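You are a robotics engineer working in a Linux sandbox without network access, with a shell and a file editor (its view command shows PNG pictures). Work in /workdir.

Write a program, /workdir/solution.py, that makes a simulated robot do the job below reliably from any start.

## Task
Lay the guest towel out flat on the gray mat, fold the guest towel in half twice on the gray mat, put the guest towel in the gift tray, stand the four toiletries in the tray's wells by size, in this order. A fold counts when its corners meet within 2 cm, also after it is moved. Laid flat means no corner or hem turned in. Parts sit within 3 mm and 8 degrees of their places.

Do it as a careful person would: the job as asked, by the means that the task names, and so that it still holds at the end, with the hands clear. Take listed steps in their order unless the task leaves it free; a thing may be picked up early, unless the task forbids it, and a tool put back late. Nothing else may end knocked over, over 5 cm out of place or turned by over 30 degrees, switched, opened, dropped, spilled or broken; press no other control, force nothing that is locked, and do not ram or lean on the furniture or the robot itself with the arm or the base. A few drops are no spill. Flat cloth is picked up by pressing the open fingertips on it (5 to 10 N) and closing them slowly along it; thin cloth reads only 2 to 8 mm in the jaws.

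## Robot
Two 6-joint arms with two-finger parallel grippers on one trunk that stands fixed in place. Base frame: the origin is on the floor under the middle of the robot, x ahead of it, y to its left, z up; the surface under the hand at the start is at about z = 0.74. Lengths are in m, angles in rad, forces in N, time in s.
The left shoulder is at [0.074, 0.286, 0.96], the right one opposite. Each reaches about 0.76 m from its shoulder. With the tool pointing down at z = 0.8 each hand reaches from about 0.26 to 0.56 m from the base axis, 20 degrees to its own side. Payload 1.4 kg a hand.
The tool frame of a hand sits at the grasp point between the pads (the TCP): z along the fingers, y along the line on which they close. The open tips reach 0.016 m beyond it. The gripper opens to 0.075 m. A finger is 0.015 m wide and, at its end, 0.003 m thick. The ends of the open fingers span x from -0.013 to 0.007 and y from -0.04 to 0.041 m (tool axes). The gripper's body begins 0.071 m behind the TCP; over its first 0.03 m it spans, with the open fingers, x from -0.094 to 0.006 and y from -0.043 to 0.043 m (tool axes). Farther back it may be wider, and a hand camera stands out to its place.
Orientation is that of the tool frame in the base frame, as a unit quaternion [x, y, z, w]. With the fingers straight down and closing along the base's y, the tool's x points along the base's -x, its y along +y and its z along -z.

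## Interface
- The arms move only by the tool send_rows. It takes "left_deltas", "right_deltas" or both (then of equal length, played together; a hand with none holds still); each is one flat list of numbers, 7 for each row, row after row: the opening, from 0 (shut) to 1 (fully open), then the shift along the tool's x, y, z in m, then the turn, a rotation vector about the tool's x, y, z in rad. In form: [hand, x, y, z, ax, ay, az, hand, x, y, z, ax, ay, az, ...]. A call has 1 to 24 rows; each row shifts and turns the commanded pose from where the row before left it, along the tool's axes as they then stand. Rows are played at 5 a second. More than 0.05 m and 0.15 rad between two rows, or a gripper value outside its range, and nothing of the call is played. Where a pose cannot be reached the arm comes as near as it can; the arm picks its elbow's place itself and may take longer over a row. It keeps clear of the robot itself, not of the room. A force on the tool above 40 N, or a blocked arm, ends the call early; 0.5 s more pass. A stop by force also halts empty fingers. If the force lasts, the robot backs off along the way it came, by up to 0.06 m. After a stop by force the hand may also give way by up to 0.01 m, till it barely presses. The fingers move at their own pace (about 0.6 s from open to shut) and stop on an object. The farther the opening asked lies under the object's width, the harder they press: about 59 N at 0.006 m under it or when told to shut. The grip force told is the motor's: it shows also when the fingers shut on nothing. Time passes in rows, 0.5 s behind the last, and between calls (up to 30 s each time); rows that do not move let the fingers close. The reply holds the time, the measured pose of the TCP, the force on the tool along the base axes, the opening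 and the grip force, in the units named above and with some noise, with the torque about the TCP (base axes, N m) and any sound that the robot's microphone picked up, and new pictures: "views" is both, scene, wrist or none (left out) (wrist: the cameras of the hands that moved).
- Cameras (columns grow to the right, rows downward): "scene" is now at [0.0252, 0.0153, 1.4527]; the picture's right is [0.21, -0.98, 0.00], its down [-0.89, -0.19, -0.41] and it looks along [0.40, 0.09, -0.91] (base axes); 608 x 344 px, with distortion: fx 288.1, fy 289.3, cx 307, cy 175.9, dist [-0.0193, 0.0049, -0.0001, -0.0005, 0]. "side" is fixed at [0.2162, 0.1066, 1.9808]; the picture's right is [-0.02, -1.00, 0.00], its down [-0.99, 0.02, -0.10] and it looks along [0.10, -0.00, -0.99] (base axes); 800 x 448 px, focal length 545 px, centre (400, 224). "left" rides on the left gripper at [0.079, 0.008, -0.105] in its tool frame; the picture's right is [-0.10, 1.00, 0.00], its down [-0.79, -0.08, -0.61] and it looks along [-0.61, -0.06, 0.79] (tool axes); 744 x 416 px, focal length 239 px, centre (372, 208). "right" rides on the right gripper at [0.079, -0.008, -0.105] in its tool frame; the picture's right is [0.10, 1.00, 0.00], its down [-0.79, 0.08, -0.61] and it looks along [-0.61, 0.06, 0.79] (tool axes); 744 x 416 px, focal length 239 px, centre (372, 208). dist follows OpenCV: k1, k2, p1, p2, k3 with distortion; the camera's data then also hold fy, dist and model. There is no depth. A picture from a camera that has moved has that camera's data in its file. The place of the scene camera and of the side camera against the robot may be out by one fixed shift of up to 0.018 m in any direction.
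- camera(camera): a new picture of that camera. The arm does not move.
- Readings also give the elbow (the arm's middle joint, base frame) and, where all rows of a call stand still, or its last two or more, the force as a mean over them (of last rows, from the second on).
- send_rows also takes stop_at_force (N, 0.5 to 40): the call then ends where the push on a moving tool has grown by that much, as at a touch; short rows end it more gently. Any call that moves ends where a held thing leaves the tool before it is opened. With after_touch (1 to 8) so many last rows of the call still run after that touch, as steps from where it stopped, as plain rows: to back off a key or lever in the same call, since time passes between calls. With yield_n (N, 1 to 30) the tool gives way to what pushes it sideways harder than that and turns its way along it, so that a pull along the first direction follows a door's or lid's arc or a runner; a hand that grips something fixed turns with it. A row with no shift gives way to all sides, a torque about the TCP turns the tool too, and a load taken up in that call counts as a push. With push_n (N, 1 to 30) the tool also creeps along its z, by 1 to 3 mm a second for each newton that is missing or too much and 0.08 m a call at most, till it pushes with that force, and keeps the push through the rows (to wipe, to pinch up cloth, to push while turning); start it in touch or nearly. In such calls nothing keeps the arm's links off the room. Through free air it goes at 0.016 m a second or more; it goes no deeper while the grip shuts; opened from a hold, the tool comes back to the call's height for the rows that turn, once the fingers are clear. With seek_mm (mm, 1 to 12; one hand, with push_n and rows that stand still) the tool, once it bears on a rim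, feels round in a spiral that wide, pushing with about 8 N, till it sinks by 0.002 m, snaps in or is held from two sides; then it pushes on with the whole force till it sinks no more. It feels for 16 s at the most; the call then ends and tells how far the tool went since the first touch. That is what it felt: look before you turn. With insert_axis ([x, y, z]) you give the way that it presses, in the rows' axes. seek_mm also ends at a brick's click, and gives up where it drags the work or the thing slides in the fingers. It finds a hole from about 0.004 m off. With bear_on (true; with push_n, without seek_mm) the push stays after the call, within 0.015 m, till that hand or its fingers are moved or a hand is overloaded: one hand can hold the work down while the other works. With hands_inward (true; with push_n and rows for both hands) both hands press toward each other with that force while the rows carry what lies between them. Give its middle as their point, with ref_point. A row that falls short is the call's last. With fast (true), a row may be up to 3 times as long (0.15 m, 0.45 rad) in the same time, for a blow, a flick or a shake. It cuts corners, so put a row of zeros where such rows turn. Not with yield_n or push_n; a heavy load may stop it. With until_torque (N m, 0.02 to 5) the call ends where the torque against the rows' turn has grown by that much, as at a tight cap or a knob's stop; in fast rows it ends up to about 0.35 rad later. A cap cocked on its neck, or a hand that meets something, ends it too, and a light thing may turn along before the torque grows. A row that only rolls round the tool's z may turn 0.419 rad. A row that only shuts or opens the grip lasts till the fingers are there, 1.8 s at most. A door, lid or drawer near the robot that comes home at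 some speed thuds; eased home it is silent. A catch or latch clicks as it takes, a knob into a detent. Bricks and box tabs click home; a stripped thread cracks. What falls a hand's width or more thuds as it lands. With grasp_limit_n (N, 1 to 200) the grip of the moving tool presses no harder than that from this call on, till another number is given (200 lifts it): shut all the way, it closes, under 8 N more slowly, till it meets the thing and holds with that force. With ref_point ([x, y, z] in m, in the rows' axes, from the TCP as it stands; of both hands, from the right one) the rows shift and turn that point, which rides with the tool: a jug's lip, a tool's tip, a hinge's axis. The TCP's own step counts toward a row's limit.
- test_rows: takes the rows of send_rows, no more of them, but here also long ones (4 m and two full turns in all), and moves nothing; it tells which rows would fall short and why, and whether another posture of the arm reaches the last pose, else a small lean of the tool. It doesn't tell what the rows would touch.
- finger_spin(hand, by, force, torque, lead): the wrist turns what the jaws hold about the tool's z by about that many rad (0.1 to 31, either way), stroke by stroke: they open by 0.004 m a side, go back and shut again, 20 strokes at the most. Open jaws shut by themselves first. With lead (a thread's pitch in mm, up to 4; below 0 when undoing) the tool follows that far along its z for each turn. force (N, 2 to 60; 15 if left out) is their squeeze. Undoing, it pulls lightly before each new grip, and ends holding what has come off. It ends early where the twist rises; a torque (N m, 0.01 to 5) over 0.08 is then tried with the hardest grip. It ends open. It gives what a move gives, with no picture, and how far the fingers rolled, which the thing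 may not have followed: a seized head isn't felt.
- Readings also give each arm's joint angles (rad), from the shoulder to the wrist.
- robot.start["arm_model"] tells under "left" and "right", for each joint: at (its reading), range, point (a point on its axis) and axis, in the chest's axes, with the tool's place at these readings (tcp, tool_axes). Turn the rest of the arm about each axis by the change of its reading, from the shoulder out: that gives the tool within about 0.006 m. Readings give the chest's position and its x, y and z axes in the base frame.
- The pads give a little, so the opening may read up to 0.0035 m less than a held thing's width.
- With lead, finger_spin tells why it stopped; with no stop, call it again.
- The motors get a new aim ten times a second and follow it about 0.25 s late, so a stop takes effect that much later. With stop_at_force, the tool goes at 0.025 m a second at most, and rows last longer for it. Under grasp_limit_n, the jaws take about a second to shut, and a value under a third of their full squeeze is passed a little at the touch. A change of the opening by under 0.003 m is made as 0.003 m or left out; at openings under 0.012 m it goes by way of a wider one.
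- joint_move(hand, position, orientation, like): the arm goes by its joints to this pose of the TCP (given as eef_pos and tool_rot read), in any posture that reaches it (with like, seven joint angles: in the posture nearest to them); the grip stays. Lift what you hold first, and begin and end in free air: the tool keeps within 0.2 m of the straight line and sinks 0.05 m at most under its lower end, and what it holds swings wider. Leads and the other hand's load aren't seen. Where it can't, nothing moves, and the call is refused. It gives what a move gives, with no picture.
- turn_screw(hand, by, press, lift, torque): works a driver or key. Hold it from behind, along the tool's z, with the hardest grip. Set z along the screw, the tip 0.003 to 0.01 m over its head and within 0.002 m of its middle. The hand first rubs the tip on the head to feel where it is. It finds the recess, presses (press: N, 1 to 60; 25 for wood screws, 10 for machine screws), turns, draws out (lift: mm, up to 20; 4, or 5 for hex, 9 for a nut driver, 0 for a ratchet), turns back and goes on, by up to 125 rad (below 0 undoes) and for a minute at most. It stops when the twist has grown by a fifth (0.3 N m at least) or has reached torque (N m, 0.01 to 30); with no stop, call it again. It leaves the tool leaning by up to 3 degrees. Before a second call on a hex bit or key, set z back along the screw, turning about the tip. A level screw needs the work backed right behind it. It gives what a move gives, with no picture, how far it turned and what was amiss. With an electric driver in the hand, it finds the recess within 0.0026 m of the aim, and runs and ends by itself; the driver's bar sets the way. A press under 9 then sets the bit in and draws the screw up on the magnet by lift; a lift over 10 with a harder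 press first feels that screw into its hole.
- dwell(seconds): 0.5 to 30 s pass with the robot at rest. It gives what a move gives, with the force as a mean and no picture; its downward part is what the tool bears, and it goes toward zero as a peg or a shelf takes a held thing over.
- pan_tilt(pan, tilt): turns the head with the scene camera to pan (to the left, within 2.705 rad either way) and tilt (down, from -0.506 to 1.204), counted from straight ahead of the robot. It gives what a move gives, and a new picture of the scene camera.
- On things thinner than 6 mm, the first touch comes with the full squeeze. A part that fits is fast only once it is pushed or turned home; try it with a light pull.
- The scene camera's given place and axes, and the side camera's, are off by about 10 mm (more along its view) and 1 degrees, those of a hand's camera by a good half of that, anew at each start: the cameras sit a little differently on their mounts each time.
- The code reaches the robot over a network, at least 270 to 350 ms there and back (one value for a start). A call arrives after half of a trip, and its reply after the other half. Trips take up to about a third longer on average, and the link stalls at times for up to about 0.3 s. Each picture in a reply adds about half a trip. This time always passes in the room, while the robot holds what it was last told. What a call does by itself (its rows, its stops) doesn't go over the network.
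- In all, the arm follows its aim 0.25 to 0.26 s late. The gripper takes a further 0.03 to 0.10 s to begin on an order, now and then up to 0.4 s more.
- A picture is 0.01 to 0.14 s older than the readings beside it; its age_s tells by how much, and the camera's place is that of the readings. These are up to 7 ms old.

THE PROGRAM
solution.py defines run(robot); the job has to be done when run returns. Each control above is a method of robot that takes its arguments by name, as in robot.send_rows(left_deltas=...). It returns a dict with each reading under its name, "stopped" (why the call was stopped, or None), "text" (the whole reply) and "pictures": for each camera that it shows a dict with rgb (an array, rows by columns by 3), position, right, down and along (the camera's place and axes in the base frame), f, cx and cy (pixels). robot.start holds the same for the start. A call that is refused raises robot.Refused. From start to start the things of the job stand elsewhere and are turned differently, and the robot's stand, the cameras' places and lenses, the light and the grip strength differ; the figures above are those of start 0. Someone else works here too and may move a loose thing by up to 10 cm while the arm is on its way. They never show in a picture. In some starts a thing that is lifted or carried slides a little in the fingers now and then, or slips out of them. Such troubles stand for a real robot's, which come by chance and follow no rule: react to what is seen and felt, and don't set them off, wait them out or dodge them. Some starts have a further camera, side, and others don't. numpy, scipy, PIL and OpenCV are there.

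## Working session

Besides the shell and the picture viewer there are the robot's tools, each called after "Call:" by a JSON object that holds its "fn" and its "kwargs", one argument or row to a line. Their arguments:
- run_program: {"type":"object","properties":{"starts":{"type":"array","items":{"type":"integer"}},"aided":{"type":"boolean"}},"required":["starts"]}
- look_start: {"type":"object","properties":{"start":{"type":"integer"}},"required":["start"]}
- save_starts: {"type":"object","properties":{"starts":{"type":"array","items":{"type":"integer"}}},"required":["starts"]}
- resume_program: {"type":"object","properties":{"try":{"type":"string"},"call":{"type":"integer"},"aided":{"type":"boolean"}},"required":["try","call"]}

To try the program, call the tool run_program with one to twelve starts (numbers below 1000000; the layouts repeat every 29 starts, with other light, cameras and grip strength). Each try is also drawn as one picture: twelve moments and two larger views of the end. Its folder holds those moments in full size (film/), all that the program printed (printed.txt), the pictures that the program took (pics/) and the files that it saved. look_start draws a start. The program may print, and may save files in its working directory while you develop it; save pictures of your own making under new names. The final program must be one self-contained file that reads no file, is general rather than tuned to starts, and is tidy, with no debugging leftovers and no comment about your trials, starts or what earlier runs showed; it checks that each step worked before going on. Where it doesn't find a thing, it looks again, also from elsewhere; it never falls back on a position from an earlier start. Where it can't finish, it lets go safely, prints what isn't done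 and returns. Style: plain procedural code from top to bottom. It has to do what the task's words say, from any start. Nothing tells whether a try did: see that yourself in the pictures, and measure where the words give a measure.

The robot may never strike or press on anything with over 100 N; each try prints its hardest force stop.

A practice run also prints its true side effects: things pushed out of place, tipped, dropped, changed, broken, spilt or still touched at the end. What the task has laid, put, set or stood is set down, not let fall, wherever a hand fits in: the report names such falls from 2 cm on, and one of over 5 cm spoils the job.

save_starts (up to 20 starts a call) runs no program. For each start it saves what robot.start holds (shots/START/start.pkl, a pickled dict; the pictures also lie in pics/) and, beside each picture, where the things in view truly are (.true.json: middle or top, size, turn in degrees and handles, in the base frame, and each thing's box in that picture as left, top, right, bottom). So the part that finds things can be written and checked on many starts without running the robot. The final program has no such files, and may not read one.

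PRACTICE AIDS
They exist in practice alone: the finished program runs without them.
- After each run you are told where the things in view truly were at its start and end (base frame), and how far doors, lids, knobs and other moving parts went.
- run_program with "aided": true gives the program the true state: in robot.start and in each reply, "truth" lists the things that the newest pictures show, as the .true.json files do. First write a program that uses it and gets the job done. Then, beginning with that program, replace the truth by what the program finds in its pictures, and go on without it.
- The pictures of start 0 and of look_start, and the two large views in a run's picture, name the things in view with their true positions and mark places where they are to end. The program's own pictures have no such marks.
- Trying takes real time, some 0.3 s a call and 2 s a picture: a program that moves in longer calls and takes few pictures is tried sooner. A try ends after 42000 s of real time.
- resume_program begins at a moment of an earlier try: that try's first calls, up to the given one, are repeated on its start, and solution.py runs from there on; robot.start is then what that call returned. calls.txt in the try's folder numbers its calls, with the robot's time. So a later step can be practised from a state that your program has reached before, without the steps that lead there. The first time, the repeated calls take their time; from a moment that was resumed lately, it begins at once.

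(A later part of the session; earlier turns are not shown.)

```bash
cd /workdir; python tools/ops.py 036 | head -70 | cut -c1-200; diff <(grep -n -A14 'def first_fold' tmp/src_035/i_fold.py) <(grep -n -A14 'def first_fold' src/i_fold.py) | head -5; grep -n -A24 'def first_fold' tmp/src_035/i_fold.py | tail -10;  grep -n -A18 'def lay_on' tmp/src_035/i_fold.py
```

```text
start4524    281 fold1 stays(-1.7 +1.6) moves(-0.1 +0.0) top 2.1 w4.8 w3.6
    297 fold1 stays(-1.7 +1.7) moves(-0.1 -0.0) top 2.1
    466 fold1 stays(-0.7 +0.4) moves(+0.2 +0.8) top 2.6 w2.7 w3.2
    481 fold1 stays(-0.7 +0.5) moves(+0.2 +0.8) top 2.7
    532 fold2      al -0.9 -0.7 -0.9  ac +0.1 +0.4 -0.4  z [2.7 1.1 0.5 0. ] gap 0.2 span 0.9 top 4.1 w12.2 cant0.70
    586 after tray al +0.1 -0.1 +0.7  ac -0.3 +0.1 +0.8  z [2.2 0.8 0.3 0. ] gap -0.8 span 1.2 top 5.2 w19.5 cant0.76
    601 after nudge al +0.1 -0.1 +0.8  ac -0.3 -0.0 +0.8  z [2.1 0.6 0.1 0. ] gap -0.9 span 1.3 top 5.4
start4554    222 fold1 stays(-2.7 -0.1) moves(+0.1 +1.2) top 3.0 w5.1 w4.4
    236 fold1 stays(-1.9 +0.0) moves(+0.2 +1.2) top 2.3
    646 fold1 stays(-1.8 +0.4) moves(+0.4 -0.1) top 2.3 w4.8 w2.7
    660 fold1 stays(-1.5 +0.5) moves(+0.4 +0.0) top 2.3
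    705 fold2      al -1.0 -1.0 -1.3  ac +0.7 +0.9 +0.9  z [3.  1.4 0.9 0. ] gap 0.3 span 1.6 top 3.9 w12.9 cant0.80
    758 after tray al -0.1 -0.4 -0.4  ac -0.1 +0.6 +1.4  z [3.5 1.7 0.  0. ] gap 0.1 span 1.5 top 5.2 w20.4 cant0.71
    774 after nudge al +0.0 -0.2 -0.5  ac -0.3 -0.4 +1.1  z [2.7 1.1 0.2 0. ] gap 0.3 span 1.5 top 5.4
start4585    365 fold1 stays(-1.0 +0.2) moves(+0.1 +0.5) top 2.5 w2.9 w4.0
    379 fold1 stays(-0.9 +0.2) moves(+0.1 +0.5) top 2.4
    434 fold2      al -1.2 -1.1 -1.1  ac +0.4 +1.3 +0.8  z [3.1 1.2 0.6 0. ] gap -0.1 span 1.7 top 4.2 w7.2 cant0.85
    488 after tray al +0.4 +0.1 +0.7  ac -0.7 -0.9 +0.1  z [2.1 1.1 0.4 0. ] gap -0.6 span 1.1 top 5.8 w19.0 cant0.72
    504 after nudge al +0.3 -0.0 +0.7  ac -0.6 -0.7 +0.6  z [2.1 1.  0.4 0. ] gap -0.8 span 1.5 top 5.4
start4615    210 fold1 stays(-1.9 -0.1) moves(+1.0 -0.2) top 3.5 w2.9 w2.7
    416 fold1 stays(-0.8 +0.1) moves(+0.1 -0.4) top 2.4 w4.0 w4.8
    430 fold1 stays(-0.7 +0.2) moves(+0.1 -0.4) top 2.5
    481 fold2      al -1.4 -0.9 -1.0  ac +0.6 -0.9 -0.6  z [2.3 1.  0.6 0. ] gap 0.1 span 1.6 top 4.4 w12.6 cant0.56
    508 after slide al +0.0 +1.2 +0.7  ac -1.6 -0.5 -0.7  z [2.2 0.8 0.5 0. ] gap 0.5 span 1.7 top 4.4
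    533 fold2      al -1.5 -4.4 -2.2  ac -1.4 -1.5 -1.8  z [8.8 7.7 5.6 0. ] gap -2.2 span 4.6 top 5.9
    533 fold1 stays(+2.0 +0.4) moves(-1.7 +1.5) top 5.9
    714 fold1 stays(-0.9 -0.9) moves(+0.8 -0.9) top 2.3 w5.7 w5.0
    728 fold1 stays(-1.0 -0.8) moves(+0.8 -0.9) top 2.1
    777 fold2      al -0.9 -0.7 -1.3  ac -0.6 -0.2 +0.4  z [3.1 1.6 1.1 0. ] gap 0.6 span 1.3 top 3.9 w12.6 cant0.70
    804 after slide al +0.6 +0.2 -0.4  ac -0.6 -0.6 -1.3  z [3.  1.4 1.  0. ] gap 0.6 span 1.3 top 4.0
    829 fold2      al +0.8 +0.9 -1.6  ac -14.1 -14.3 -14.9  z [2.3 1.3 0.7 0. ] gap 2.5 span 14.9 top 5.2
    1093 fold1 stays(-0.9 -0.4) moves(+0.5 -1.1) top 2.2 w3.2 w6.3
    1107 fold1 stays(-0.8 -0.4) moves(+0.5 -1.3) top 2.1
    1154 fold2      al -1.1 -0.6 -0.8  ac -1.0 -1.0 +0.2  z [1.9 1.1 0.5 0. ] gap 0.2 span 1.5 top 4.0 w12.4 cant0.85
    1181 after slide al +1.3 +1.0 -0.3  ac -0.5 -0.2 -0.8  z [1.8 1.  0.5 0. ] gap 1.3 span 1.6 top 4.0
    1204 fold2      al +1.5 +1.8 -0.9  ac -0.7 -0.6 -0.5  z [1.8 1.  0.5 0. ] gap 2.7 span 2.7 top 4.0
    1223 after stroke al +1.5 +1.8 -0.9  ac -0.7 -0.6 -0.5  z [1.8 1.  0.5 0. ] gap 2.7 span 2.7 top 4.0
    1470 fold1 stays(-1.0 -1.2) moves(+1.3 -0.3) top 2.9 w3.8 w5.0
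    1483 fold1 stays(-0.5 -0.9) moves(+1.4 -0.3) top 2.1
    1532 fold2      al -1.3 +0.3 -0.9  ac -0.8 +0.7 +1.1  z [2.1 1.2 0.6 0. ] gap 1.3 span 2.2 top 5.0 w14.9 cant0.65
    1560 after slide al +1.4 -0.9 -0.8  ac -0.7 -0.1 -1.3  z [2.1 1.2 0.6 0. ] gap -0.0 span 2.4 top 4.6
    1605 after tray al +1.0 -0.1 -0.3  ac +2.0 +0.4 +0.7  z [3.6 2.8 2.3 0. ] gap 0.1 span 2.2 top 6.0 w19.5 cant0.75
    1620 after nudge al +0.8 -0.4 -0.7  ac +2.0 +0.2 +0.3  z [3.3 2.  2.  0. ] gap 0.3 span 2.3 top 5.5
start4650    227 fold1 stays(-1.9 -0.6) moves(+0.7 -0.6) top 2.1 w6.7 w4.0
    240 fold1 stays(-1.5 -0.5) moves(+0.7 -0.6) top 2.0
    292 fold2      al +0.1 -0.8 -1.5  ac -1.1 -1.9 -1.3  z [0.9 0.6 0.8 0. ] gap 0.7 span 2.0 top 4.2 w12.7 cant0.90
    314 after stroke al +1.0 +0.4 -0.4  ac -1.0 -2.2 -1.8  z [0.8 0.5 0.7 0. ] gap 0.8 span 2.2 top 4.2
    342 after slide al +0.5 +1.9 +1.5  ac +1.0 +0.8 -0.1  z [0.9 0.6 0.7 0. ] gap 0.4 span 2.1 top 4.1
    363 fold2      al +0.3 +2.0 +1.0  ac +0.9 +1.0 +0.6  z [1.  0.4 0.7 0. ] gap 0.9 span 2.2 top 4.1
    392 fold2      al +0.8 +3.1 +0.8  ac +0.4 +0.3 -0.2  z [0.7 0.6 0.6 0. ] gap 2.3 span 3.1 top 4.0
    MISS w6.3
    664 fold1 stays(-0.5 -0.5) moves(+0.8 +0.9) top 2.3 w5.0 w4.3
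    678 fold1 stays(-0.5 -0.6) moves(+0.7 +0.9) top 2.3
    726 fold2      al -2.2 -1.2 -2.0  ac -0.3 +0.4 -0.4  z [3.3 1.8 0.6 0. ] gap 0.7 span 2.2 top 4.0 w16.0 cant0.85
    748 after stroke al -0.2 -0.4 -1.6  ac +0.2 +1.5 -0.2  z [5.5 3.1 0.6 0. ] gap 1.2 span 2.1 top 5.7
    1419 fold1 stays(-1.3 -0.9) moves(+0.7 +0.3) top 3.0 w3.5 w4.0
    1466 fold2      al -1.2 -0.9 -1.4  ac -0.9 -0.3 -0.8  z [2.5 1.3 0.9 0. ] gap 0.5 span 1.6 top 4.3 w12.7 cant0.85
    1494 after slide al +1.0 +0.4 +0.9  ac -0.8 -0.7 -1.0  z [2.5 1.4 1.1 0. ] gap -0.5 span 1.3 top 4.3
    1516 fold2      al -0.5 -3.3 -2.1  ac +0.2 +0.3 +1.6  z [7.1 5.9 5.4 0. ] gap -1.2 span 3.3 top 4.4
    1516 fold1 stays(+0.5 +0.1) moves(-0.3 -1.6) top 4.4
start4682    210 fold1 stays(-1.0 -0.6) moves(+0.3 -0.7) top 2.1 w4.9 w3.9
    223 fold1 stays(-1.0 -0.6) moves(+0.4 -0.7) top 2.1
    272 fold2      al -4.3 -3.6 -3.8  ac -2.1 +0.5 +1.1  z [3.5 1.7 0.6 0. ] gap 0.2 span 4.7 top 5.3 w16.4 cant0.70
    820 fold1 stays(-0.9 +0.3) moves(+0.2 -1.0) top 2.2 w2.7 w3.6
    834 fold1 stays(-0.8 +0.3) moves(+0.2 -1.0) top 2.2
    887 fold2      al -1.3 -1.1 -1.3  ac +0.1 +0.3 +1.0  z [3.4 2.3 0.7 0. ] gap 0.1 span 1.6 top 3.8 w13.0 cant0.85
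    939 after tray al +0.7 +0.1 -0.2  ac -0.8 -0.6 -0.2  z [1.8 1.4 0.5 0. ] gap 0.3 span 1.1 top 5.0 w19.0 cant0.71
start4713    356 fold1 stays(-1.9 +0.3) moves(+0.4 -0.5) top 2.6 w3.7 w4.9
    370 fold1 stays(-1.9 +0.3) moves(+0.3 -0.5) top 2.6
    892 fold1 stays(-1.3 +0.3) moves(+0.3 +0.0) top 2.3 w4.9 w6.8
14c14
< 77-    gap = length(fingertip("left") - fingertip("right")) - V["slack"]
---
> 77-    gap = length(fingertip("left") - fingertip("right")) - 0.007
79-        return False
80-    for hand, grip in grips.items():
81-        outward, flap = SIDE[hand] * along, V["flap1"][hand] + 0.009 * (ramp(grip_width(hand), 0.0025, 0.0029) - 1)
82-        ends[hand] = turned_over(grip, grip["spot"] + ahead * 0.135 + outward * INSET, outward, INSET + SIDE[hand] * V["glide"], flap)
83-    return lay_on(ends, gap)
84-
85-
86-def slant_for(hand, end, height, slope, most, jaw):
87-    """The largest cant with which a hand can set an edge down and slip out from under it, and what it then lacks in reach or room."""
88-    cants = np.arange(most, 0.25, -0.05)
44:def lay_on(ends, gap):
45-    """Line the held hem up with the corners below while the layers still slide on each other, then set it straight down."""
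46-    follow_hem(ends, HANDS, 0.05, gap)
47-    for hand, end in ends.items():
48-        fit_turn(hand, end)
49-    for stop in ((0.034, 0.042, 0.3), (0.006, 0.058, 0.1)):
50-        if not carry({h: [hover(end, *stop)] * 3 for h, end in ends.items()}, 0.015, "wrist"):
51-            return False
52-        follow_hem(ends, HANDS, 0.018, gap)
53-    move({h: [clamp_step(end, 0.0, UP * POISE, 3)] for h, end in ends.items()})
54-    for k in range(3):
55-        goals = {h: clamp_step(end, 0.0, UP * POISE)[:2] for h, end in ends.items()}
56-        off = {h: goal for h, goal in goals.items() if not k or length(goal[0] - measured(h)[0]) > 0.003}
57-        if not off or not correct(off, "wrist"):
58-            break
59-        follow_hem(ends, off, 0.018, gap)
60-    set_down(ends, POISE, 0.035)
61-    return True
62-Exception ignored on flushing sys.stdout:
BrokenPipeError: [Errno 32] Broken pipe
```

```bash
cd /workdir; cat src/f_hand.py; grep -n "def towel_outline" -A42 src/g_towel.py
```

```text
# ---------------------------------------------------------------- room for the hands

PLATE_EDGE, PLATE_TOP, PLATE_HALF = 0.16, 0.875, 0.45
SAFE, ROLL = 0.875, 1.95
EASES = np.stack(np.meshgrid([0, 0.12, -0.12, 0.25, -0.25, 0.45, -0.45, 0.7, -0.7], np.arange(-18, 19) * 0.08,
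                             np.arange(-18, 19) * 0.08), -1).reshape(-1, 3)


def grip_axes(angles):
    """Tool axes from yaw, cant (the fingers lean along their closing line) and tilt (they lean toward the yaw)."""
    return Rotation.from_euler("ZXY", np.asarray(angles, float) * [1, 1, -1] + [0, 0, np.pi]).as_matrix()


def grip_angles(R):
    yaw, cant, rest = Rotation.from_matrix(R).as_euler("ZXY")
    return np.array([yaw, cant, wrap(np.pi - rest)])


def box_points(low, high, count):
    grid = np.stack(np.meshgrid(*[np.linspace(a, b, n) for a, b, n in zip(low, high, count)], indexing="ij"), -1)
    return grid[((grid == low) | (grid == high)).any(-1)]


def hand_points(hand, jaw):
    """Points on the fingers, the gripper's body, the camera and the wrist, in the tool frame."""
    along = np.linspace(0.15, 1, 6)[:, None, None]
    base = box_points([-0.06, 0, -0.06], [0.013, 0.026, -0.06], (4, 2, 1))
    tip = np.column_stack([np.interp(base[:, 0], [-0.06, 0.013], [-0.007, 0.007]), base[:, 1] / 8, np.full(len(base), TIP)])
    finger = np.vstack([(tip + along * (base - tip)).reshape(-1, 3), [-0.09, 0.028, -0.06]]) + [0, jaw / 2, 0]
    camera = box_points([-0.012, -0.012, -0.018], [0.018, 0.012, 0.012], (2, 2, 2)) @ turn([0, 0.66, 0])
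    camera = np.vstack([camera, np.outer([0.3, 0.6], [-0.09, 0, 0.02])]) + [0.088, 0.009 * SIDE[hand], -0.116]
    ring = at(ray(np.arange(8) * np.pi / 4) * 0.04, 0.0) + WRIST * [1, 1, 0]
    return np.vstack([finger, finger * [1, -1, 1], box_points([-0.097, -0.046, -0.105], [0.009, 0.046, -0.069], (5, 5, 2)),
                      camera, ring - UP * 0.13, ring - UP * 0.17, ring - UP * 0.21])


def clearance(points, without=()):
    """How far points are from the table, the robot's plate and all that stands on the table."""
    x, z = points[..., 0], points[..., 2]
    gap = np.minimum(z - MAT_TOP, np.maximum(x - PLATE_EDGE, np.maximum(z - PLATE_TOP, np.abs(points[..., 1]) - PLATE_HALF)))
    for name, (pose, half, rounding, top) in state["solids"].items():
        low = z < top + 0.02
        if name not in without and low.any():
            beside = box_distance(in_frame(points[low], pose), half) - rounding - state["berth"] * (rounding > 0)
            gap[low] = np.minimum(gap[low], np.maximum(beside, z[low] - top))
    return gap


def shortfall(hand, tips, axes, jaw=0.0, without=()):
    """By how much fingertip poses miss the arm's reach or the room that the hand needs; zero where they don't."""
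    places = tips - axes[..., 2] * TIP
    lack = np.maximum(1 - reach_margin(hand, places, axes) / 0.09, 0)
    tried = np.argsort(lack, kind="stable")[:np.clip((lack == 0).sum(), 12, 300)]
    points = hand_points(hand, jaw)
    room = clearance(places[tried, None] + points @ axes[tried].transpose(0, 2, 1), without)
    lack += 20
    lack[tried] += np.maximum(np.minimum(0.007, (TIP - points[:, 2]) * 0.1) - room, 0).max(-1) / 0.003 - 20
    return np.where(lack < 1e-9, 0.0, lack)


def cheapest(options, cost, lack_of):
    """The cheapest option that lacks nothing, and its cost; failing that, the nearest one, at a cost above 10."""
    best = None, np.inf
    for part in filter(len, np.split(np.argsort(cost), [1, 40, 300, 1200, 4000])):
        lack = lack_of(options[part])
        price = np.where(lack > 0, 10 + lack + 0.1 * cost[part], cost[part])
        if price.min() < best[1]:
            best = options[part[price.argmin()]], price.min()
        if best[1] < 10:
            break
    return best


def eased(hand, tip, wish, jaw=0.0, without=()):
    """The angles nearest to the wished ones that reach and room allow at a fingertip place, and their cost."""
    yaw = bearing(hand, tip) + np.clip(wrap(wish[0] - bearing(hand, tip)), -ROLL, ROLL)
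    options = np.array([yaw, wish[1], wish[2]]) + EASES
    cost = length(EASES * [1.2, 0.45, 1]) + 5 * (np.abs(options[:, 1]) > 1.45)
    return cheapest(options, cost, lambda angles: shortfall(hand, tip, grip_axes(angles), jaw, without))


def tip_step(tip, R, jaw=None, rows=1):
    return step(np.asarray(tip) - R[:, 2] * TIP, R, jaw, rows)


def air_step(hand, tip, wish, jaw=None, rows=1):
    angles = eased(hand, tip, wish, state["jaw"][hand] if jaw is None else jaw)[0]
    return tip_step(tip, grip_axes(angles), jaw, rows)


def aimed_tip(hand):
    p, R = state["aim"][hand]
    return p + R[:, 2] * TIP


def unwound(hand, tip, angles):
    """The angles with the yaw as the wrist has to turn to it."""
    return np.array([bearing(hand, tip) + wrap(angles[0] - bearing(hand, tip)), angles[1], angles[2]])


def aimed_angles(hand):
    return unwound(hand, aimed_tip(hand), grip_angles(state["aim"][hand][1]))


def sweep(hand, start, end, count):
    """Evenly spaced places from one to another that keep round the arm's own base."""
    run = np.linspace(0, 1, count + 1)
    turned, out = (a + (b - a) * run for a, b in zip(*[(bearing(hand, p), length(p[:2] - arm_base(hand))) for p in (start, end)]))
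    return at(arm_base(hand) + ray(turned) * out[:, None], start[2] + (end[2] - start[2]) * run)


def way(hand, tip, wish, jaw=None):
    """A path over everything on the table to a fingertip place."""
    start, first, last = aimed_tip(hand), aimed_angles(hand), unwound(hand, tip, wish)
    near = length(tip[:2] - start[:2]) < 0.04 and abs(last[0] - first[0]) < 0.3
    places = sweep(hand, *(at(p, max(p[2], 0 if near else SAFE)) for p in (start, tip)), 4)
    path = [air_step(hand, place, first + (last - first) * k / 4, jaw if k == 4 else None) for k, place in enumerate(places)]
    return path + [air_step(hand, tip, wish, jaw)]


def travel(goals, jaw=None, views=None):
    """Take hands to their goals (fingertip place and wished angles) by way of a safe height."""
    rest = [step(rows=3 if views else 1)]
    there = move({h: way(h, np.asarray(tip, float), wish, jaw) + rest for h, (tip, wish) in goals.items()}, 0.09, views)
    for hand in goals:
        (p, R), (sent_p, sent_R) = reading(hand), state["sent"][hand]
        if length(p - sent_p) > 0.014 or length(turn_vector(R @ sent_R.T)) > 0.05:
            state["sent"][hand], state["aim"][hand] = (p, R), measured(hand)
    return there


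def park(hands):
    """Take hands out of the way and of the head's view: together, and where that fails, one after the other."""
    for group in [hands] + [[hand] for hand in hands] * 2:
        away = [h for h in group if length(state["aim"][h][0] - PARK[h][0]) > 0.03]
        if away:
            travel({h: (PARK[h][0] - UP * TIP, grip_angles(PARK[h][1])) for h in away}, JAW)


def peek_pose(hand, eye, target):
    """The fingertip place and angles with which a hand's camera shows a target from a place, and their cost."""
    eye = at(eye, max(eye[2], (PLATE_TOP + 0.05) * (eye[0] < PLATE_EDGE + 0.06)))
    angles = np.stack(np.meshgrid(bearing(hand, eye) + np.linspace(-1.9, 1.9, 27), np.linspace(-0.9, 0.9, 7),
                                  np.linspace(-0.6, 1.0, 17)), -1).reshape(-1, 3)
    axes = grip_axes(angles)
    sight = (target - eye) @ axes
    tips = eye - axes @ [0.079, 0.008 * SIDE[hand], -0.105 - TIP]
    ahead, aside = np.arctan2(-sight[:, 0], sight[:, 2]), np.abs(sight[:, 1] / length(sight))
    cost = 8 * np.maximum(np.abs(ahead - 0.5) - 0.28, 0) + 2 * aside ** 2 + 8 * ramp(ahead, 0.3, 0.45) * np.maximum(aside - 0.08, 0)
    cost += np.abs(angles - aimed_angles(hand) * [1, 0, 0]) @ [0.1, 0.5, 0.2]
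    cost += 20 * (tips[:, 2] - np.abs(axes[:, 2, 1]) * JAW / 2 < target[2] + 0.028)
    best, price = cheapest(np.arange(len(cost)), cost, lambda k: shortfall(hand, tips[k], axes[k], JAW))
    return (tips[best], angles[best]), price
59:def towel_outline(thick=0.004):
60-    """The rim of the towel, which lies so thick, and which of its points are really seen; looks from elsewhere if it has to."""
61-    for view in other_views():
62-        rim, shown = outline(view, state["mat"][:2], 0.6, 0.002, MAT_TOP + thick)
63-        if rim is not None:
64-            state["view"], floor = view, ground(rim.mean(0))
65-            return (rim, shown) if floor == MAT_TOP else outline(view, state["mat"][:2], 0.6, 0.002, floor + thick)
66-    raise LookupError("the towel is not to be seen")
67-
68-
69-def drift(view, rim, spot, size, z=CLOTH_TOP):
70-    """How far a hand camera sees the cloth around a spot shifted from this rim; None where they don't match."""
71-    near, shown = outline(view, spot, size + 0.03, 0.0015, z)
72-    near = [] if near is None else near[shown & (length(near - spot) < size)]
73-    if len(near) < 15:
74-        return None
75-    tree, shift = cKDTree(np.vstack([rim, (rim + np.roll(rim, 1, 0)) / 2])), np.zeros(2)
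76-    for cell, blur in ((0.003, 0.005), (0.0005, 0.003)):
77-        shifts = shift + plan_grid(cell, [-6 * cell] * 2, [6.5 * cell] * 2).reshape(-1, 2)
78-        match = np.exp(-0.5 * (tree.query(near - shifts[:, None])[0] / blur) ** 2).mean(1)
79-        shift = shifts[np.argmax(match - (length(shifts) / 0.05) ** 2)]
80-    return shift if match.max() > 0.35 else None
81-
82-
83-def bow(rim, a, b):
84-    """How far the rim strays from the straight line between two of its points."""
85-    first, last = (np.argmin(length(rim - p)) for p in (a, b))
86-    between = np.roll(rim, -first, 0)[:(last - first) % len(rim) + 1]
87-    return np.abs((between - a) @ left_of(unit(b - a))).max()
88-
89-
90-def line_strength(view, rim, a, b):
91-    """How clearly a picture shows an edge on the cloth that runs about from one place to another."""
92-    line, across = np.linspace(0.9 * a + 0.1 * b, 0.2 * a + 0.8 * b, 60), left_of(unit(b - a))
93-    line = line[within(rim, line) > 0.012]
94-    if len(line) < 12:
95-        return 0.0
96-    offsets = np.linspace(*plan_grid(0.002, (-0.02, -0.02), (0.021, 0.021)).reshape(-1, 2).T, len(line)).T[..., None]
97-    one, middle, other = (sample(view["light"], project(view, at(line + across * (offsets + d), CLOTH_TOP))) for d in (-0.004, 0, 0.004))
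98-    return max(np.abs(np.median(one - other, 1)).max(), np.median(one + other - 2 * middle, 1).max())
99-
100-
101-def corners_of(rim):
```

```bash
cd /workdir; for r in 034 035 036; do python tools/ops.py $r 2>/dev/null | grep -E 'fold1 .* w[0-9]' | python -c "
import sys,re,numpy as np
v=np.array([[float(x) for x in re.findall(r'stays\((\S+) (\S+)\) moves\((\S+) (\S+)\)',l)[0]] for l in sys.stdin]);print(len(v),np.median(v,0),v.std(0).round(2))"; done; grep -n 'flap1\|glide\|slack' tmp/src_035/x2*.py tmp/src_035/i_fold.py tmp/src_034/x2*.py 2>/dev/null | cut -c1-260 | tail -8; grep -n 'fold1' tools/ops.py | cut -c1-300; grep -vE '^  #' runs/036_start4776/log.txt | awk -F'[][]' '$2>=480 && $2<=580' | cut -c1-230
```

```text
30 [-1.05  0.65  0.7  -0.3 ] [0.51 0.61 0.48 0.57]
19 [-0.2  0.2  1.1  0.2] [0.48 0.64 0.49 0.68]
28 [-1.3  -0.1   0.45 -0.25] [0.49 0.6  0.42 0.65]
tmp/src_035/x20.py:15:    if stage==1: V.update(slack=(0.008,0.004)[(k+v//2)%2])
tmp/src_035/x21.py:3:V=dict(limit=6000,end=950,brush=0.024,slack=0.004,glide=0.003,flap1=dict(left=0.036,right=0.037),width1=0.138,meet1=0.025,
tmp/src_035/x21.py:15:    if stage==1: V.update(slack=(0.004,-0.002)[(k+v//2)%2])
tmp/src_035/i_fold.py:77:    gap = length(fingertip("left") - fingertip("right")) - V["slack"]
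tmp/src_035/i_fold.py:81:        outward, flap = SIDE[hand] * along, V["flap1"][hand] + 0.009 * (ramp(grip_width(hand), 0.0025, 0.0029) - 1)
tmp/src_035/i_fold.py:82:        ends[hand] = turned_over(grip, grip["spot"] + ahead * 0.135 + outward * INSET, outward, INSET + SIDE[hand] * V["glide"], flap)
tmp/src_034/x20.py:3:V=dict(limit=6000,end=1250,brush=0.024,slack=0.008,glide=-0.002,flap1=dict(left=0.037,right=0.0365),width1=0.134,meet1=0.0165,
tmp/src_034/x20.py:15:    if stage==1: V.update(slack=(0.008,0.004)[(k+v//2)%2])
21:        m=re.match(r'\[(\d+)\] (fold1|fold2|before unfold|after \w+) TOWEL (\[\[.*?\]\]) open \S+ top (\S+)',l)
24:        if m[2]=="fold1":
27:            out.append('   %3s fold1 stays(%+.1f %+.1f) moves(%+.1f %+.1f) top %.1f'%(m[1],*(c[1]-c[0])[:2]@M,*(c[2]-c[3])[:2]@M,float(m[4])*100-74.1)+w); w=''; continue
[480] set left [-0.0011 -0.0002  0.0007] [0.309  0.4615] [1.5744 0.     0.    ]
[480] set right [-0.0022  0.0015  0.0014] [0.3101 0.1582] [1.5744 0.35   0.    ]
[488] look TOWEL [[0.287, 0.261, 0.743], [0.303, 0.411, 0.743], [0.518, 0.246, 0.748], [0.344, 0.243, 0.743]] open 0.52 top 0.784 edges [0.151 0.271 0.174 0.06 ] diag [0.232 0.173]
[488] uneven [12.2082  7.943   2.2688  3.1514  0.    ] 0.48414563747319933 askew 1 1 0.064
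[488] pair CB False 0.05 60.14 0.26840268254993305 [0.02, 0.02] 1.6900435337529056 1.5466464333973808
[488] pair CB True 0.05 11.38 0.26840268254993305 [0.02, 0.02] 1.6900435337529056 1.5466464333973808
[488] push [0.4591 0.2562] [-0.05  -0.025]
[488] slide left 0.4 [0.4591 0.2562] [-0.05  -0.025] 0.0 [-0.1519  0.      0.    ] [-0.1519  0.      0.    ]
[497] pressed 0.0008138211503794235
[504] look TOWEL [[0.279, 0.264, 0.743], [0.309, 0.404, 0.743], [0.488, 0.222, 0.75], [0.326, 0.235, 0.743]] open 0.51 top 0.779 edges [0.143 0.255 0.163 0.055] diag [0.213 0.17 ]
[504] uneven [18.1779  8.2693  1.03    2.4094  0.    ] 0.49160893946891504 askew 1 0 0.087
[504] pair CB False -1.0 51.88 0.25314817795117567 [0.02, 0.02] 1.6648575614228829 1.7960731060089519
[504] push [0.4326 0.2396] [-0.15 -0.1 ]
[504] slide left 0.93 [0.4326 0.2396] [-0.15 -0.1 ] 0.0 [-0.3925  0.      0.    ] [-0.3925 -0.16    0.    ]
[512] pressed -0.0003884973689856075
```

```bash
cd /workdir; sed -n 18,30p tools/ops.py | cut -c1-240; diff tmp/src_035/i_fold.py src/i_fold.py | head -70 | cut -c1-220; sed -n 1,22p tmp/src_035/x21.py | cut -c1-260; grep -vE '^  #' runs/036_start4776/log.txt | awk -F'[][]' '$2>=512 && $2<=700' | cut -c1-230 | head; grep -A12 '^\[512\] pressed' runs/036_start4776/log.txt | cut -c1-220
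```

```text
        if m: w+=' cant%.2f'%abs(float(m[1].split()[1]))
        if 'FLAT' in l: w=''
        if 'MISS' in l and order is not None: out.append('   MISS'+w); w=''
        m=re.match(r'\[(\d+)\] (fold1|fold2|before unfold|after \w+) TOWEL (\[\[.*?\]\]) open \S+ top (\S+)',l)
        if not m: continue
        c=np.array(eval(m[3]))*100
        if m[2]=="fold1":
            y=np.argsort(c[:,1]); R=y[:2][np.argsort(c[y[:2],2])]; L=y[2:][np.argsort(c[y[2:],2])]; order=[L[0],L[1],R[1],R[0]][::way]; c=c[order]
            al=(c[0]-c[3])[:2]; al/=np.linalg.norm(al); hd=np.arctan2(al[1],al[0]); M=np.array([al,[way*al[1],-way*al[0]]]).T
            out.append('   %3s fold1 stays(%+.1f %+.1f) moves(%+.1f %+.1f) top %.1f'%(m[1],*(c[1]-c[0])[:2]@M,*(c[2]-c[3])[:2]@M,float(m[4])*100-74.1)+w); w=''; continue
        c=c[order]; rest=open(d+'/log.txt').read().split(l)[-1]; p=re.match(r'\[\d+\] packet \[(.*?)\]',re.sub(r'  #.*\n','',rest))
        if new: hd=pk
        elif p and m[2]!='held2': hd=float(p[1].split()[2])
5c5
< POISE = 0.028
---
> POISE, MEET, FOUR_LAYERS = 0.028, 0.0185, 0.0125
77c77
<     gap = length(fingertip("left") - fingertip("right")) - V["slack"]
---
>     gap = length(fingertip("left") - fingertip("right")) - 0.007
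81,82c81,82
<         outward, flap = SIDE[hand] * along, V["flap1"][hand] + 0.009 * (ramp(grip_width(hand), 0.0025, 0.0029) - 1)
<         ends[hand] = turned_over(grip, grip["spot"] + ahead * 0.135 + outward * INSET, outward, INSET + SIDE[hand] * V["glide"], flap)
---
>         outward, flap = SIDE[hand] * along, 0.029 + 0.009 * ramp(grip_width(hand), 0.0025, 0.0029)
>         ends[hand] = turned_over(grip, grip["spot"] + ahead * 0.135 + outward * INSET, outward, INSET + SIDE[hand] * 0.004, flap)
107c107
<     if not take({"left": grip}, rim, V["squeeze"]) or not carry({"left": track + track[-1:]}, 0.025, "wrist"):
---
>     if not take({"left": grip}, rim, 5.5) or not carry({"left": track + track[-1:]}, 0.025, "wrist"):
109c109
<     end = turned_over(grip, stays, left_of(along), 0.024 - V["across2"], 0.04 + V["short2"])
---
>     end = turned_over(grip, stays, left_of(along), 0.036, 0.049)
135c135
<     grip = make(from_frame(half - [0, V["inset3"]], pose), -ray(pose[2]), side, V["depth3"], 4, play=0.1, floor=floor)
---
>     grip = make(from_frame(half - [0, 0.035], pose), -ray(pose[2]), side, 0.06, 4, play=0.1, floor=floor)
138c138
<     return {**grip, "pose": pose, "hang": 2 * half[0] - grip["depth"] - 0.01, "cant": V["cant3"], "force": V["force3"]}
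---
>     return {**grip, "pose": pose, "hang": 2 * half[0] - grip["depth"] - 0.01, "cant": 0.75}
144c144
<     return laying(end, hang, V["drag3"])[:2] + [hover(end, hang + V["drag3"] - 0.08, hang - 0.05, 0.7 * cant), hover(end, 0.0, 0.03, cant)]
---
>     return laying(end, hang, 0.01)[:2] + [hover(end, hang - 0.07, hang - 0.05, 0.7 * cant), hover(end, 0.0, 0.03, cant)]
193,194c193,194
<     lead = np.array([0.004 - np.clip(0.107 - half[0], 0, 0.015), V["aside3"]])
<     return [np.append(from_frame(lead, np.append(middle, lie)), lie + V["yaw3"]) for lie in state["tray"][2] + np.array([0.5, -0.5]) * np.pi]
---
>     lead = np.array([0.004 - np.clip(0.107 - half[0], 0, 0.015), -0.011])
>     return [np.append(from_frame(lead, np.append(middle, lie)), lie + 0.05) for lie in state["tray"][2] + np.array([0.5, -0.5]) * np.pi]
223,227c223,226
< def carry_packet(rim, hand, grip, end):
<     """Hang the folded towel up by all its layers at its open end, and lay it down as the end grip tells."""
<     log("carry", hand, grip["side"], grip["turn"], end["turn"], end["cant"], end["slope"], end["pose"])
<     if not take({hand: grip}, rim, V["squeeze3"]):
<         return False
---
> def carry_packet(hand, grip, end):
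>     """Hang the folded towel up by its gripped end, and lay it down as the end grip tells; returns whether it got there.
> 
>     It isn't taken to the tray when a layer has left the jaws."""
236a236,237
>     if end["floor"] > MAT_TOP and not holding(hand, FOUR_LAYERS):
>         return False
249,250c250,251
<     slip_out(hand, end, 0.013, end["slope"], V["widen3"])
<     state["open"] = heading(-end["inward"])
---
>     state["whole"], state["open"] = holding(hand, FOUR_LAYERS), heading(-end["inward"])
>     slip_out(hand, end, 0.013, end["slope"], 0.02)

DEV_VIEWS,DEV_SCENE,DEV_BOTH=None,None,None
V=dict(limit=6000,end=950,brush=0.024,slack=0.004,glide=0.003,flap1=dict(left=0.036,right=0.037),width1=0.138,meet1=0.025,
       squeeze=5.5,across2=-0.009,short2=0.012,meet2=0.036,
       inset3=0.03,depth3=0.06,cant3=0.75,force3=6.5,drag3=0.01,squeeze3=10,widen3=0.02,meet3=0.0,aside3=-0.011,yaw3=0.05)
COUNT={}
def now(): return state['reply']['time_s']
def fake(): return 'fake' in os.getcwd()
def spent(): return 1.01*(now()>V['end'])
def dev_stop(lies): return False
def dev_strip(): tw('fold1')
def dev_stack(found,corner,axes,cost): tw('peek'); log('stack',None if found is None else (np.round(corner+found[0]@axes,4).tolist(),round(float(found[1]),2)),axes.tolist(),round(cost,2))
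def dev_variant(stage):
    v=startno()//29%12; k=COUNT[stage]=COUNT.get(stage,v-1)+1
    if stage==1: V.update(slack=(0.004,-0.002)[(k+v//2)%2])
    if stage==3: V.update(depth3=(0.06,0.06,0.05)[k%3],inset3=(0.03,0.04,0.03)[k%3])
    if stage<4: log(V)
real_look_around,job=look_around,run
def look_around():
    if fake(): survey(); truth_solids(); return True
    ok=real_look_around(); log('survey',ok,state.get('mat'),state.get('tray'),true_thing('gift tray'),state['solids'].get('board')); state['late']=V['end']+60
    return ok
[512] pressed -0.0003884973689856075
[512] pressed -0.0003884973689856075
  #207 t=516.4 real=1889 send_rows {'push_n': 6.5, 'left_deltas': 17} l [0.3003, 0.1519, 0.758] F[9.4, 3.0, 8.6] w0.075 g0.9   []
  #208 t=518.0 real=1895 send_rows {'left_deltas': 4} l [0.281, 0.1436, 0.8258] F[-0.7, 0.8, -3.4] w0.0747 g0.1   []
  #209 t=521.0 real=1902 send_rows {'left_deltas': 11, 'fast': True} l [0.0717, 0.5455, 0.974] F[-0.1, -5.9, -3.2] w0.0747 g0.2   []
  #210 t=None real=1904 camera {'camera': 'scene'}   ['247_scene.png']
  #211 t=523.2 real=1909 pan_tilt {'pan': -0.3, 'tilt': 1.1}   ['248_scene.png']
  #212 t=525.0 real=1916 pan_tilt {'pan': 0.3, 'tilt': 1.1}   ['249_scene.png']
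  #213 t=526.8 real=1922 pan_tilt {'pan': 0.8, 'tilt': 1.1}   ['250_scene.png']
  #214 t=528.5 real=1928 pan_tilt {'pan': 0.3, 'tilt': 1.1}   ['251_scene.png']
  #215 t=531.3 real=1935 send_rows {'right_deltas': 9, 'fast': True, 'views': 'wrist'} r [0.3474, -0.2796, 0.9849] F[2.6, -0.6, 0.1] w0.075 g0.1   ['252_right.png']
  #216 t=533.7 real=1941 send_rows {'right_deltas': 7, 'fast': True} r [0.2532, -0.4777, 0.9807] F[-2.8, 3.2, -1.5] w0.075 g0.1   []
  #217 t=537.1 real=1950 send_rows {'right_deltas': 13, 'fast': True, 'views': 'wrist'} r [0.3269, -0.0564, 0.9864] F[-4.0, -3.6, -1.8] w0.075 g0.0   ['254_right.png']
  #218 t=540.3 real=1959 send_rows {'right_deltas': 11, 'fast': True} r [0.2555, -0.4816, 0.9827] F[2.1, -1.2, 0.9] w0.075 g0.1   []
```

```bash
cd /workdir; grep -n 'way *=' tools/ops.py | cut -c1-250; cat tools/sub.py | head -20; grep -nE 'log\(|tw\(|dev_|DEV_|score|expect' src/{a_base,b_move,c_see,d_survey,e_tray,f_hand,g_towel,j_things,k_wells}.py | cut -c1-210
```

```text
5:    out=[]; order=None; w=''; txt=open(d+'/log.txt').read(); new="'meet3'" in txt; way=-1 if new or "'way': -1" in txt else 1; pk=None
def sub(f,a,b):
    s=open(f).read(); assert s.count(a)==1,(f,a,s.count(a)); open(f,'w').write(s.replace(a,b))
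src/c_see.py:115:    level = np.log(cv2.GaussianBlur(view["rgb"].astype(np.float32), (0, 0), 0.7) + 6)
src/c_see.py:193:    score = np.minimum(fall, 0.5 + 0.1 * fall) * np.exp(-0.7 * (along / window) ** 2)
src/c_see.py:194:    score[(fall < np.roll(fall, 1, 1)) | (fall < np.roll(fall, -1, 1))] = -1
src/c_see.py:195:    best = np.argmax(score[:, 4:-4], 1) + 4
src/d_survey.py:36:    """The pose at which a pattern (weights for each layer, by place in its own frame) fits best, and its score."""
src/d_survey.py:43:        score = sum(cv2.filter2D(layer, -1, w.astype(np.float32), borderType=cv2.BORDER_CONSTANT)
src/d_survey.py:45:        if score.max() > best[0]:
src/d_survey.py:46:            best = score.max(), np.append(grid[np.unravel_index(score.argmax(), score.shape)], angle)
src/d_survey.py:61:    pose, score = best_match([wood], grid, pattern, 0.55, np.radians(np.arange(-20, 21, 2)))
src/d_survey.py:62:    return pose if score > 0.25 else None
src/e_tray.py:65:    rough, score = best_match([brown], grid, pattern, 0.2, np.radians(np.arange(0, 90, 3)))
src/e_tray.py:66:    if score < 0.4:
src/e_tray.py:84:    pose, score = best_match([dark.astype(np.float32)], grid, pattern, 0.24, state["mat"][2] + np.radians(np.arange(-15, 16, 3)))
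src/e_tray.py:87:    return fit_outlines([sight], pose, (0.02, 0.02, 0.05), (6, 4, 3))[0] if score > 0.1 else None
src/g_towel.py:149:def packet_pose(rim, expected):
src/g_towel.py:150:    """The middle and heading of a four-sided rim, the heading nearest to an expected one, and half its length and width."""
src/g_towel.py:151:    angle = expected + wrap(np.radians(cv2.minAreaRect(rim.astype(np.float32))[2]) - expected, np.pi / 2)
src/g_towel.py:211:            dev_stack(found, corner, axes, cost)
src/j_things.py:118:            score = fits * (1 + 0.4 * np.clip(shade, -1, 1)) * (1 + 0.15 * axis[2])
src/j_things.py:119:            if score.max() > best[0]:
src/j_things.py:120:                shift = np.array(np.unravel_index(score.argmax(), score.shape))[::-1] - reach
src/j_things.py:121:                best = score.max(), (on_level(view, np.round(pixel) + shift, level) - axis * height / 2, axes)
src/j_things.py:122:    state['score']=best[0]
src/k_wells.py:65:    log("stock", tray, [(name, off_truth(name, *pose)) for name, pose in known.items()])
src/k_wells.py:106:    log("plan", name, plan)
src/k_wells.py:139:        log("pink", pinkness, axes[:, 2])
src/k_wells.py:140:    log("close", name, round(state["score"], 2), len(guesses), round(agrees, 2), off_truth(name, foot, axes))
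src/k_wells.py:174:    log("gripped", grip_width(hand), state["reply"][hand + "_finger_force"], measured(hand)[0] - p)
src/k_wells.py:188:        log("slid", fit[2], slid[2])
src/k_wells.py:191:    log("held", name, R.T @ (foot - p), R.T @ axes[:, 2], round(agrees, 2), off_truth(name, foot, axes))
src/k_wells.py:225:    log("bring", places[:, 2].max(), count)
src/k_wells.py:240:            log("tray", x - np.append(state["tray"], [0, 0, 0]), counts)
src/k_wells.py:262:        log("well", off, round(tilt, 2), truth_in_well(name))
src/k_wells.py:269:            move({hand: [step(rows=12)]}, push_n=6.0, insert_axis=(-state["aim"][hand][1][2]).tolist(), views=DEV_VIEWS)
src/k_wells.py:271:            log("sunk", p + R @ held[0] - bottom, state["reply"][hand + "_ft_force"], truth_in_well(name))
src/k_wells.py:293:    log("in well", name, foot - bottom, agrees, truth_in_well(name))
src/k_wells.py:334:            if dev_late(): return to_do
src/k_wells.py:337:                log("AGAIN", name)
src/k_wells.py:339:            log("DONE", name)
```

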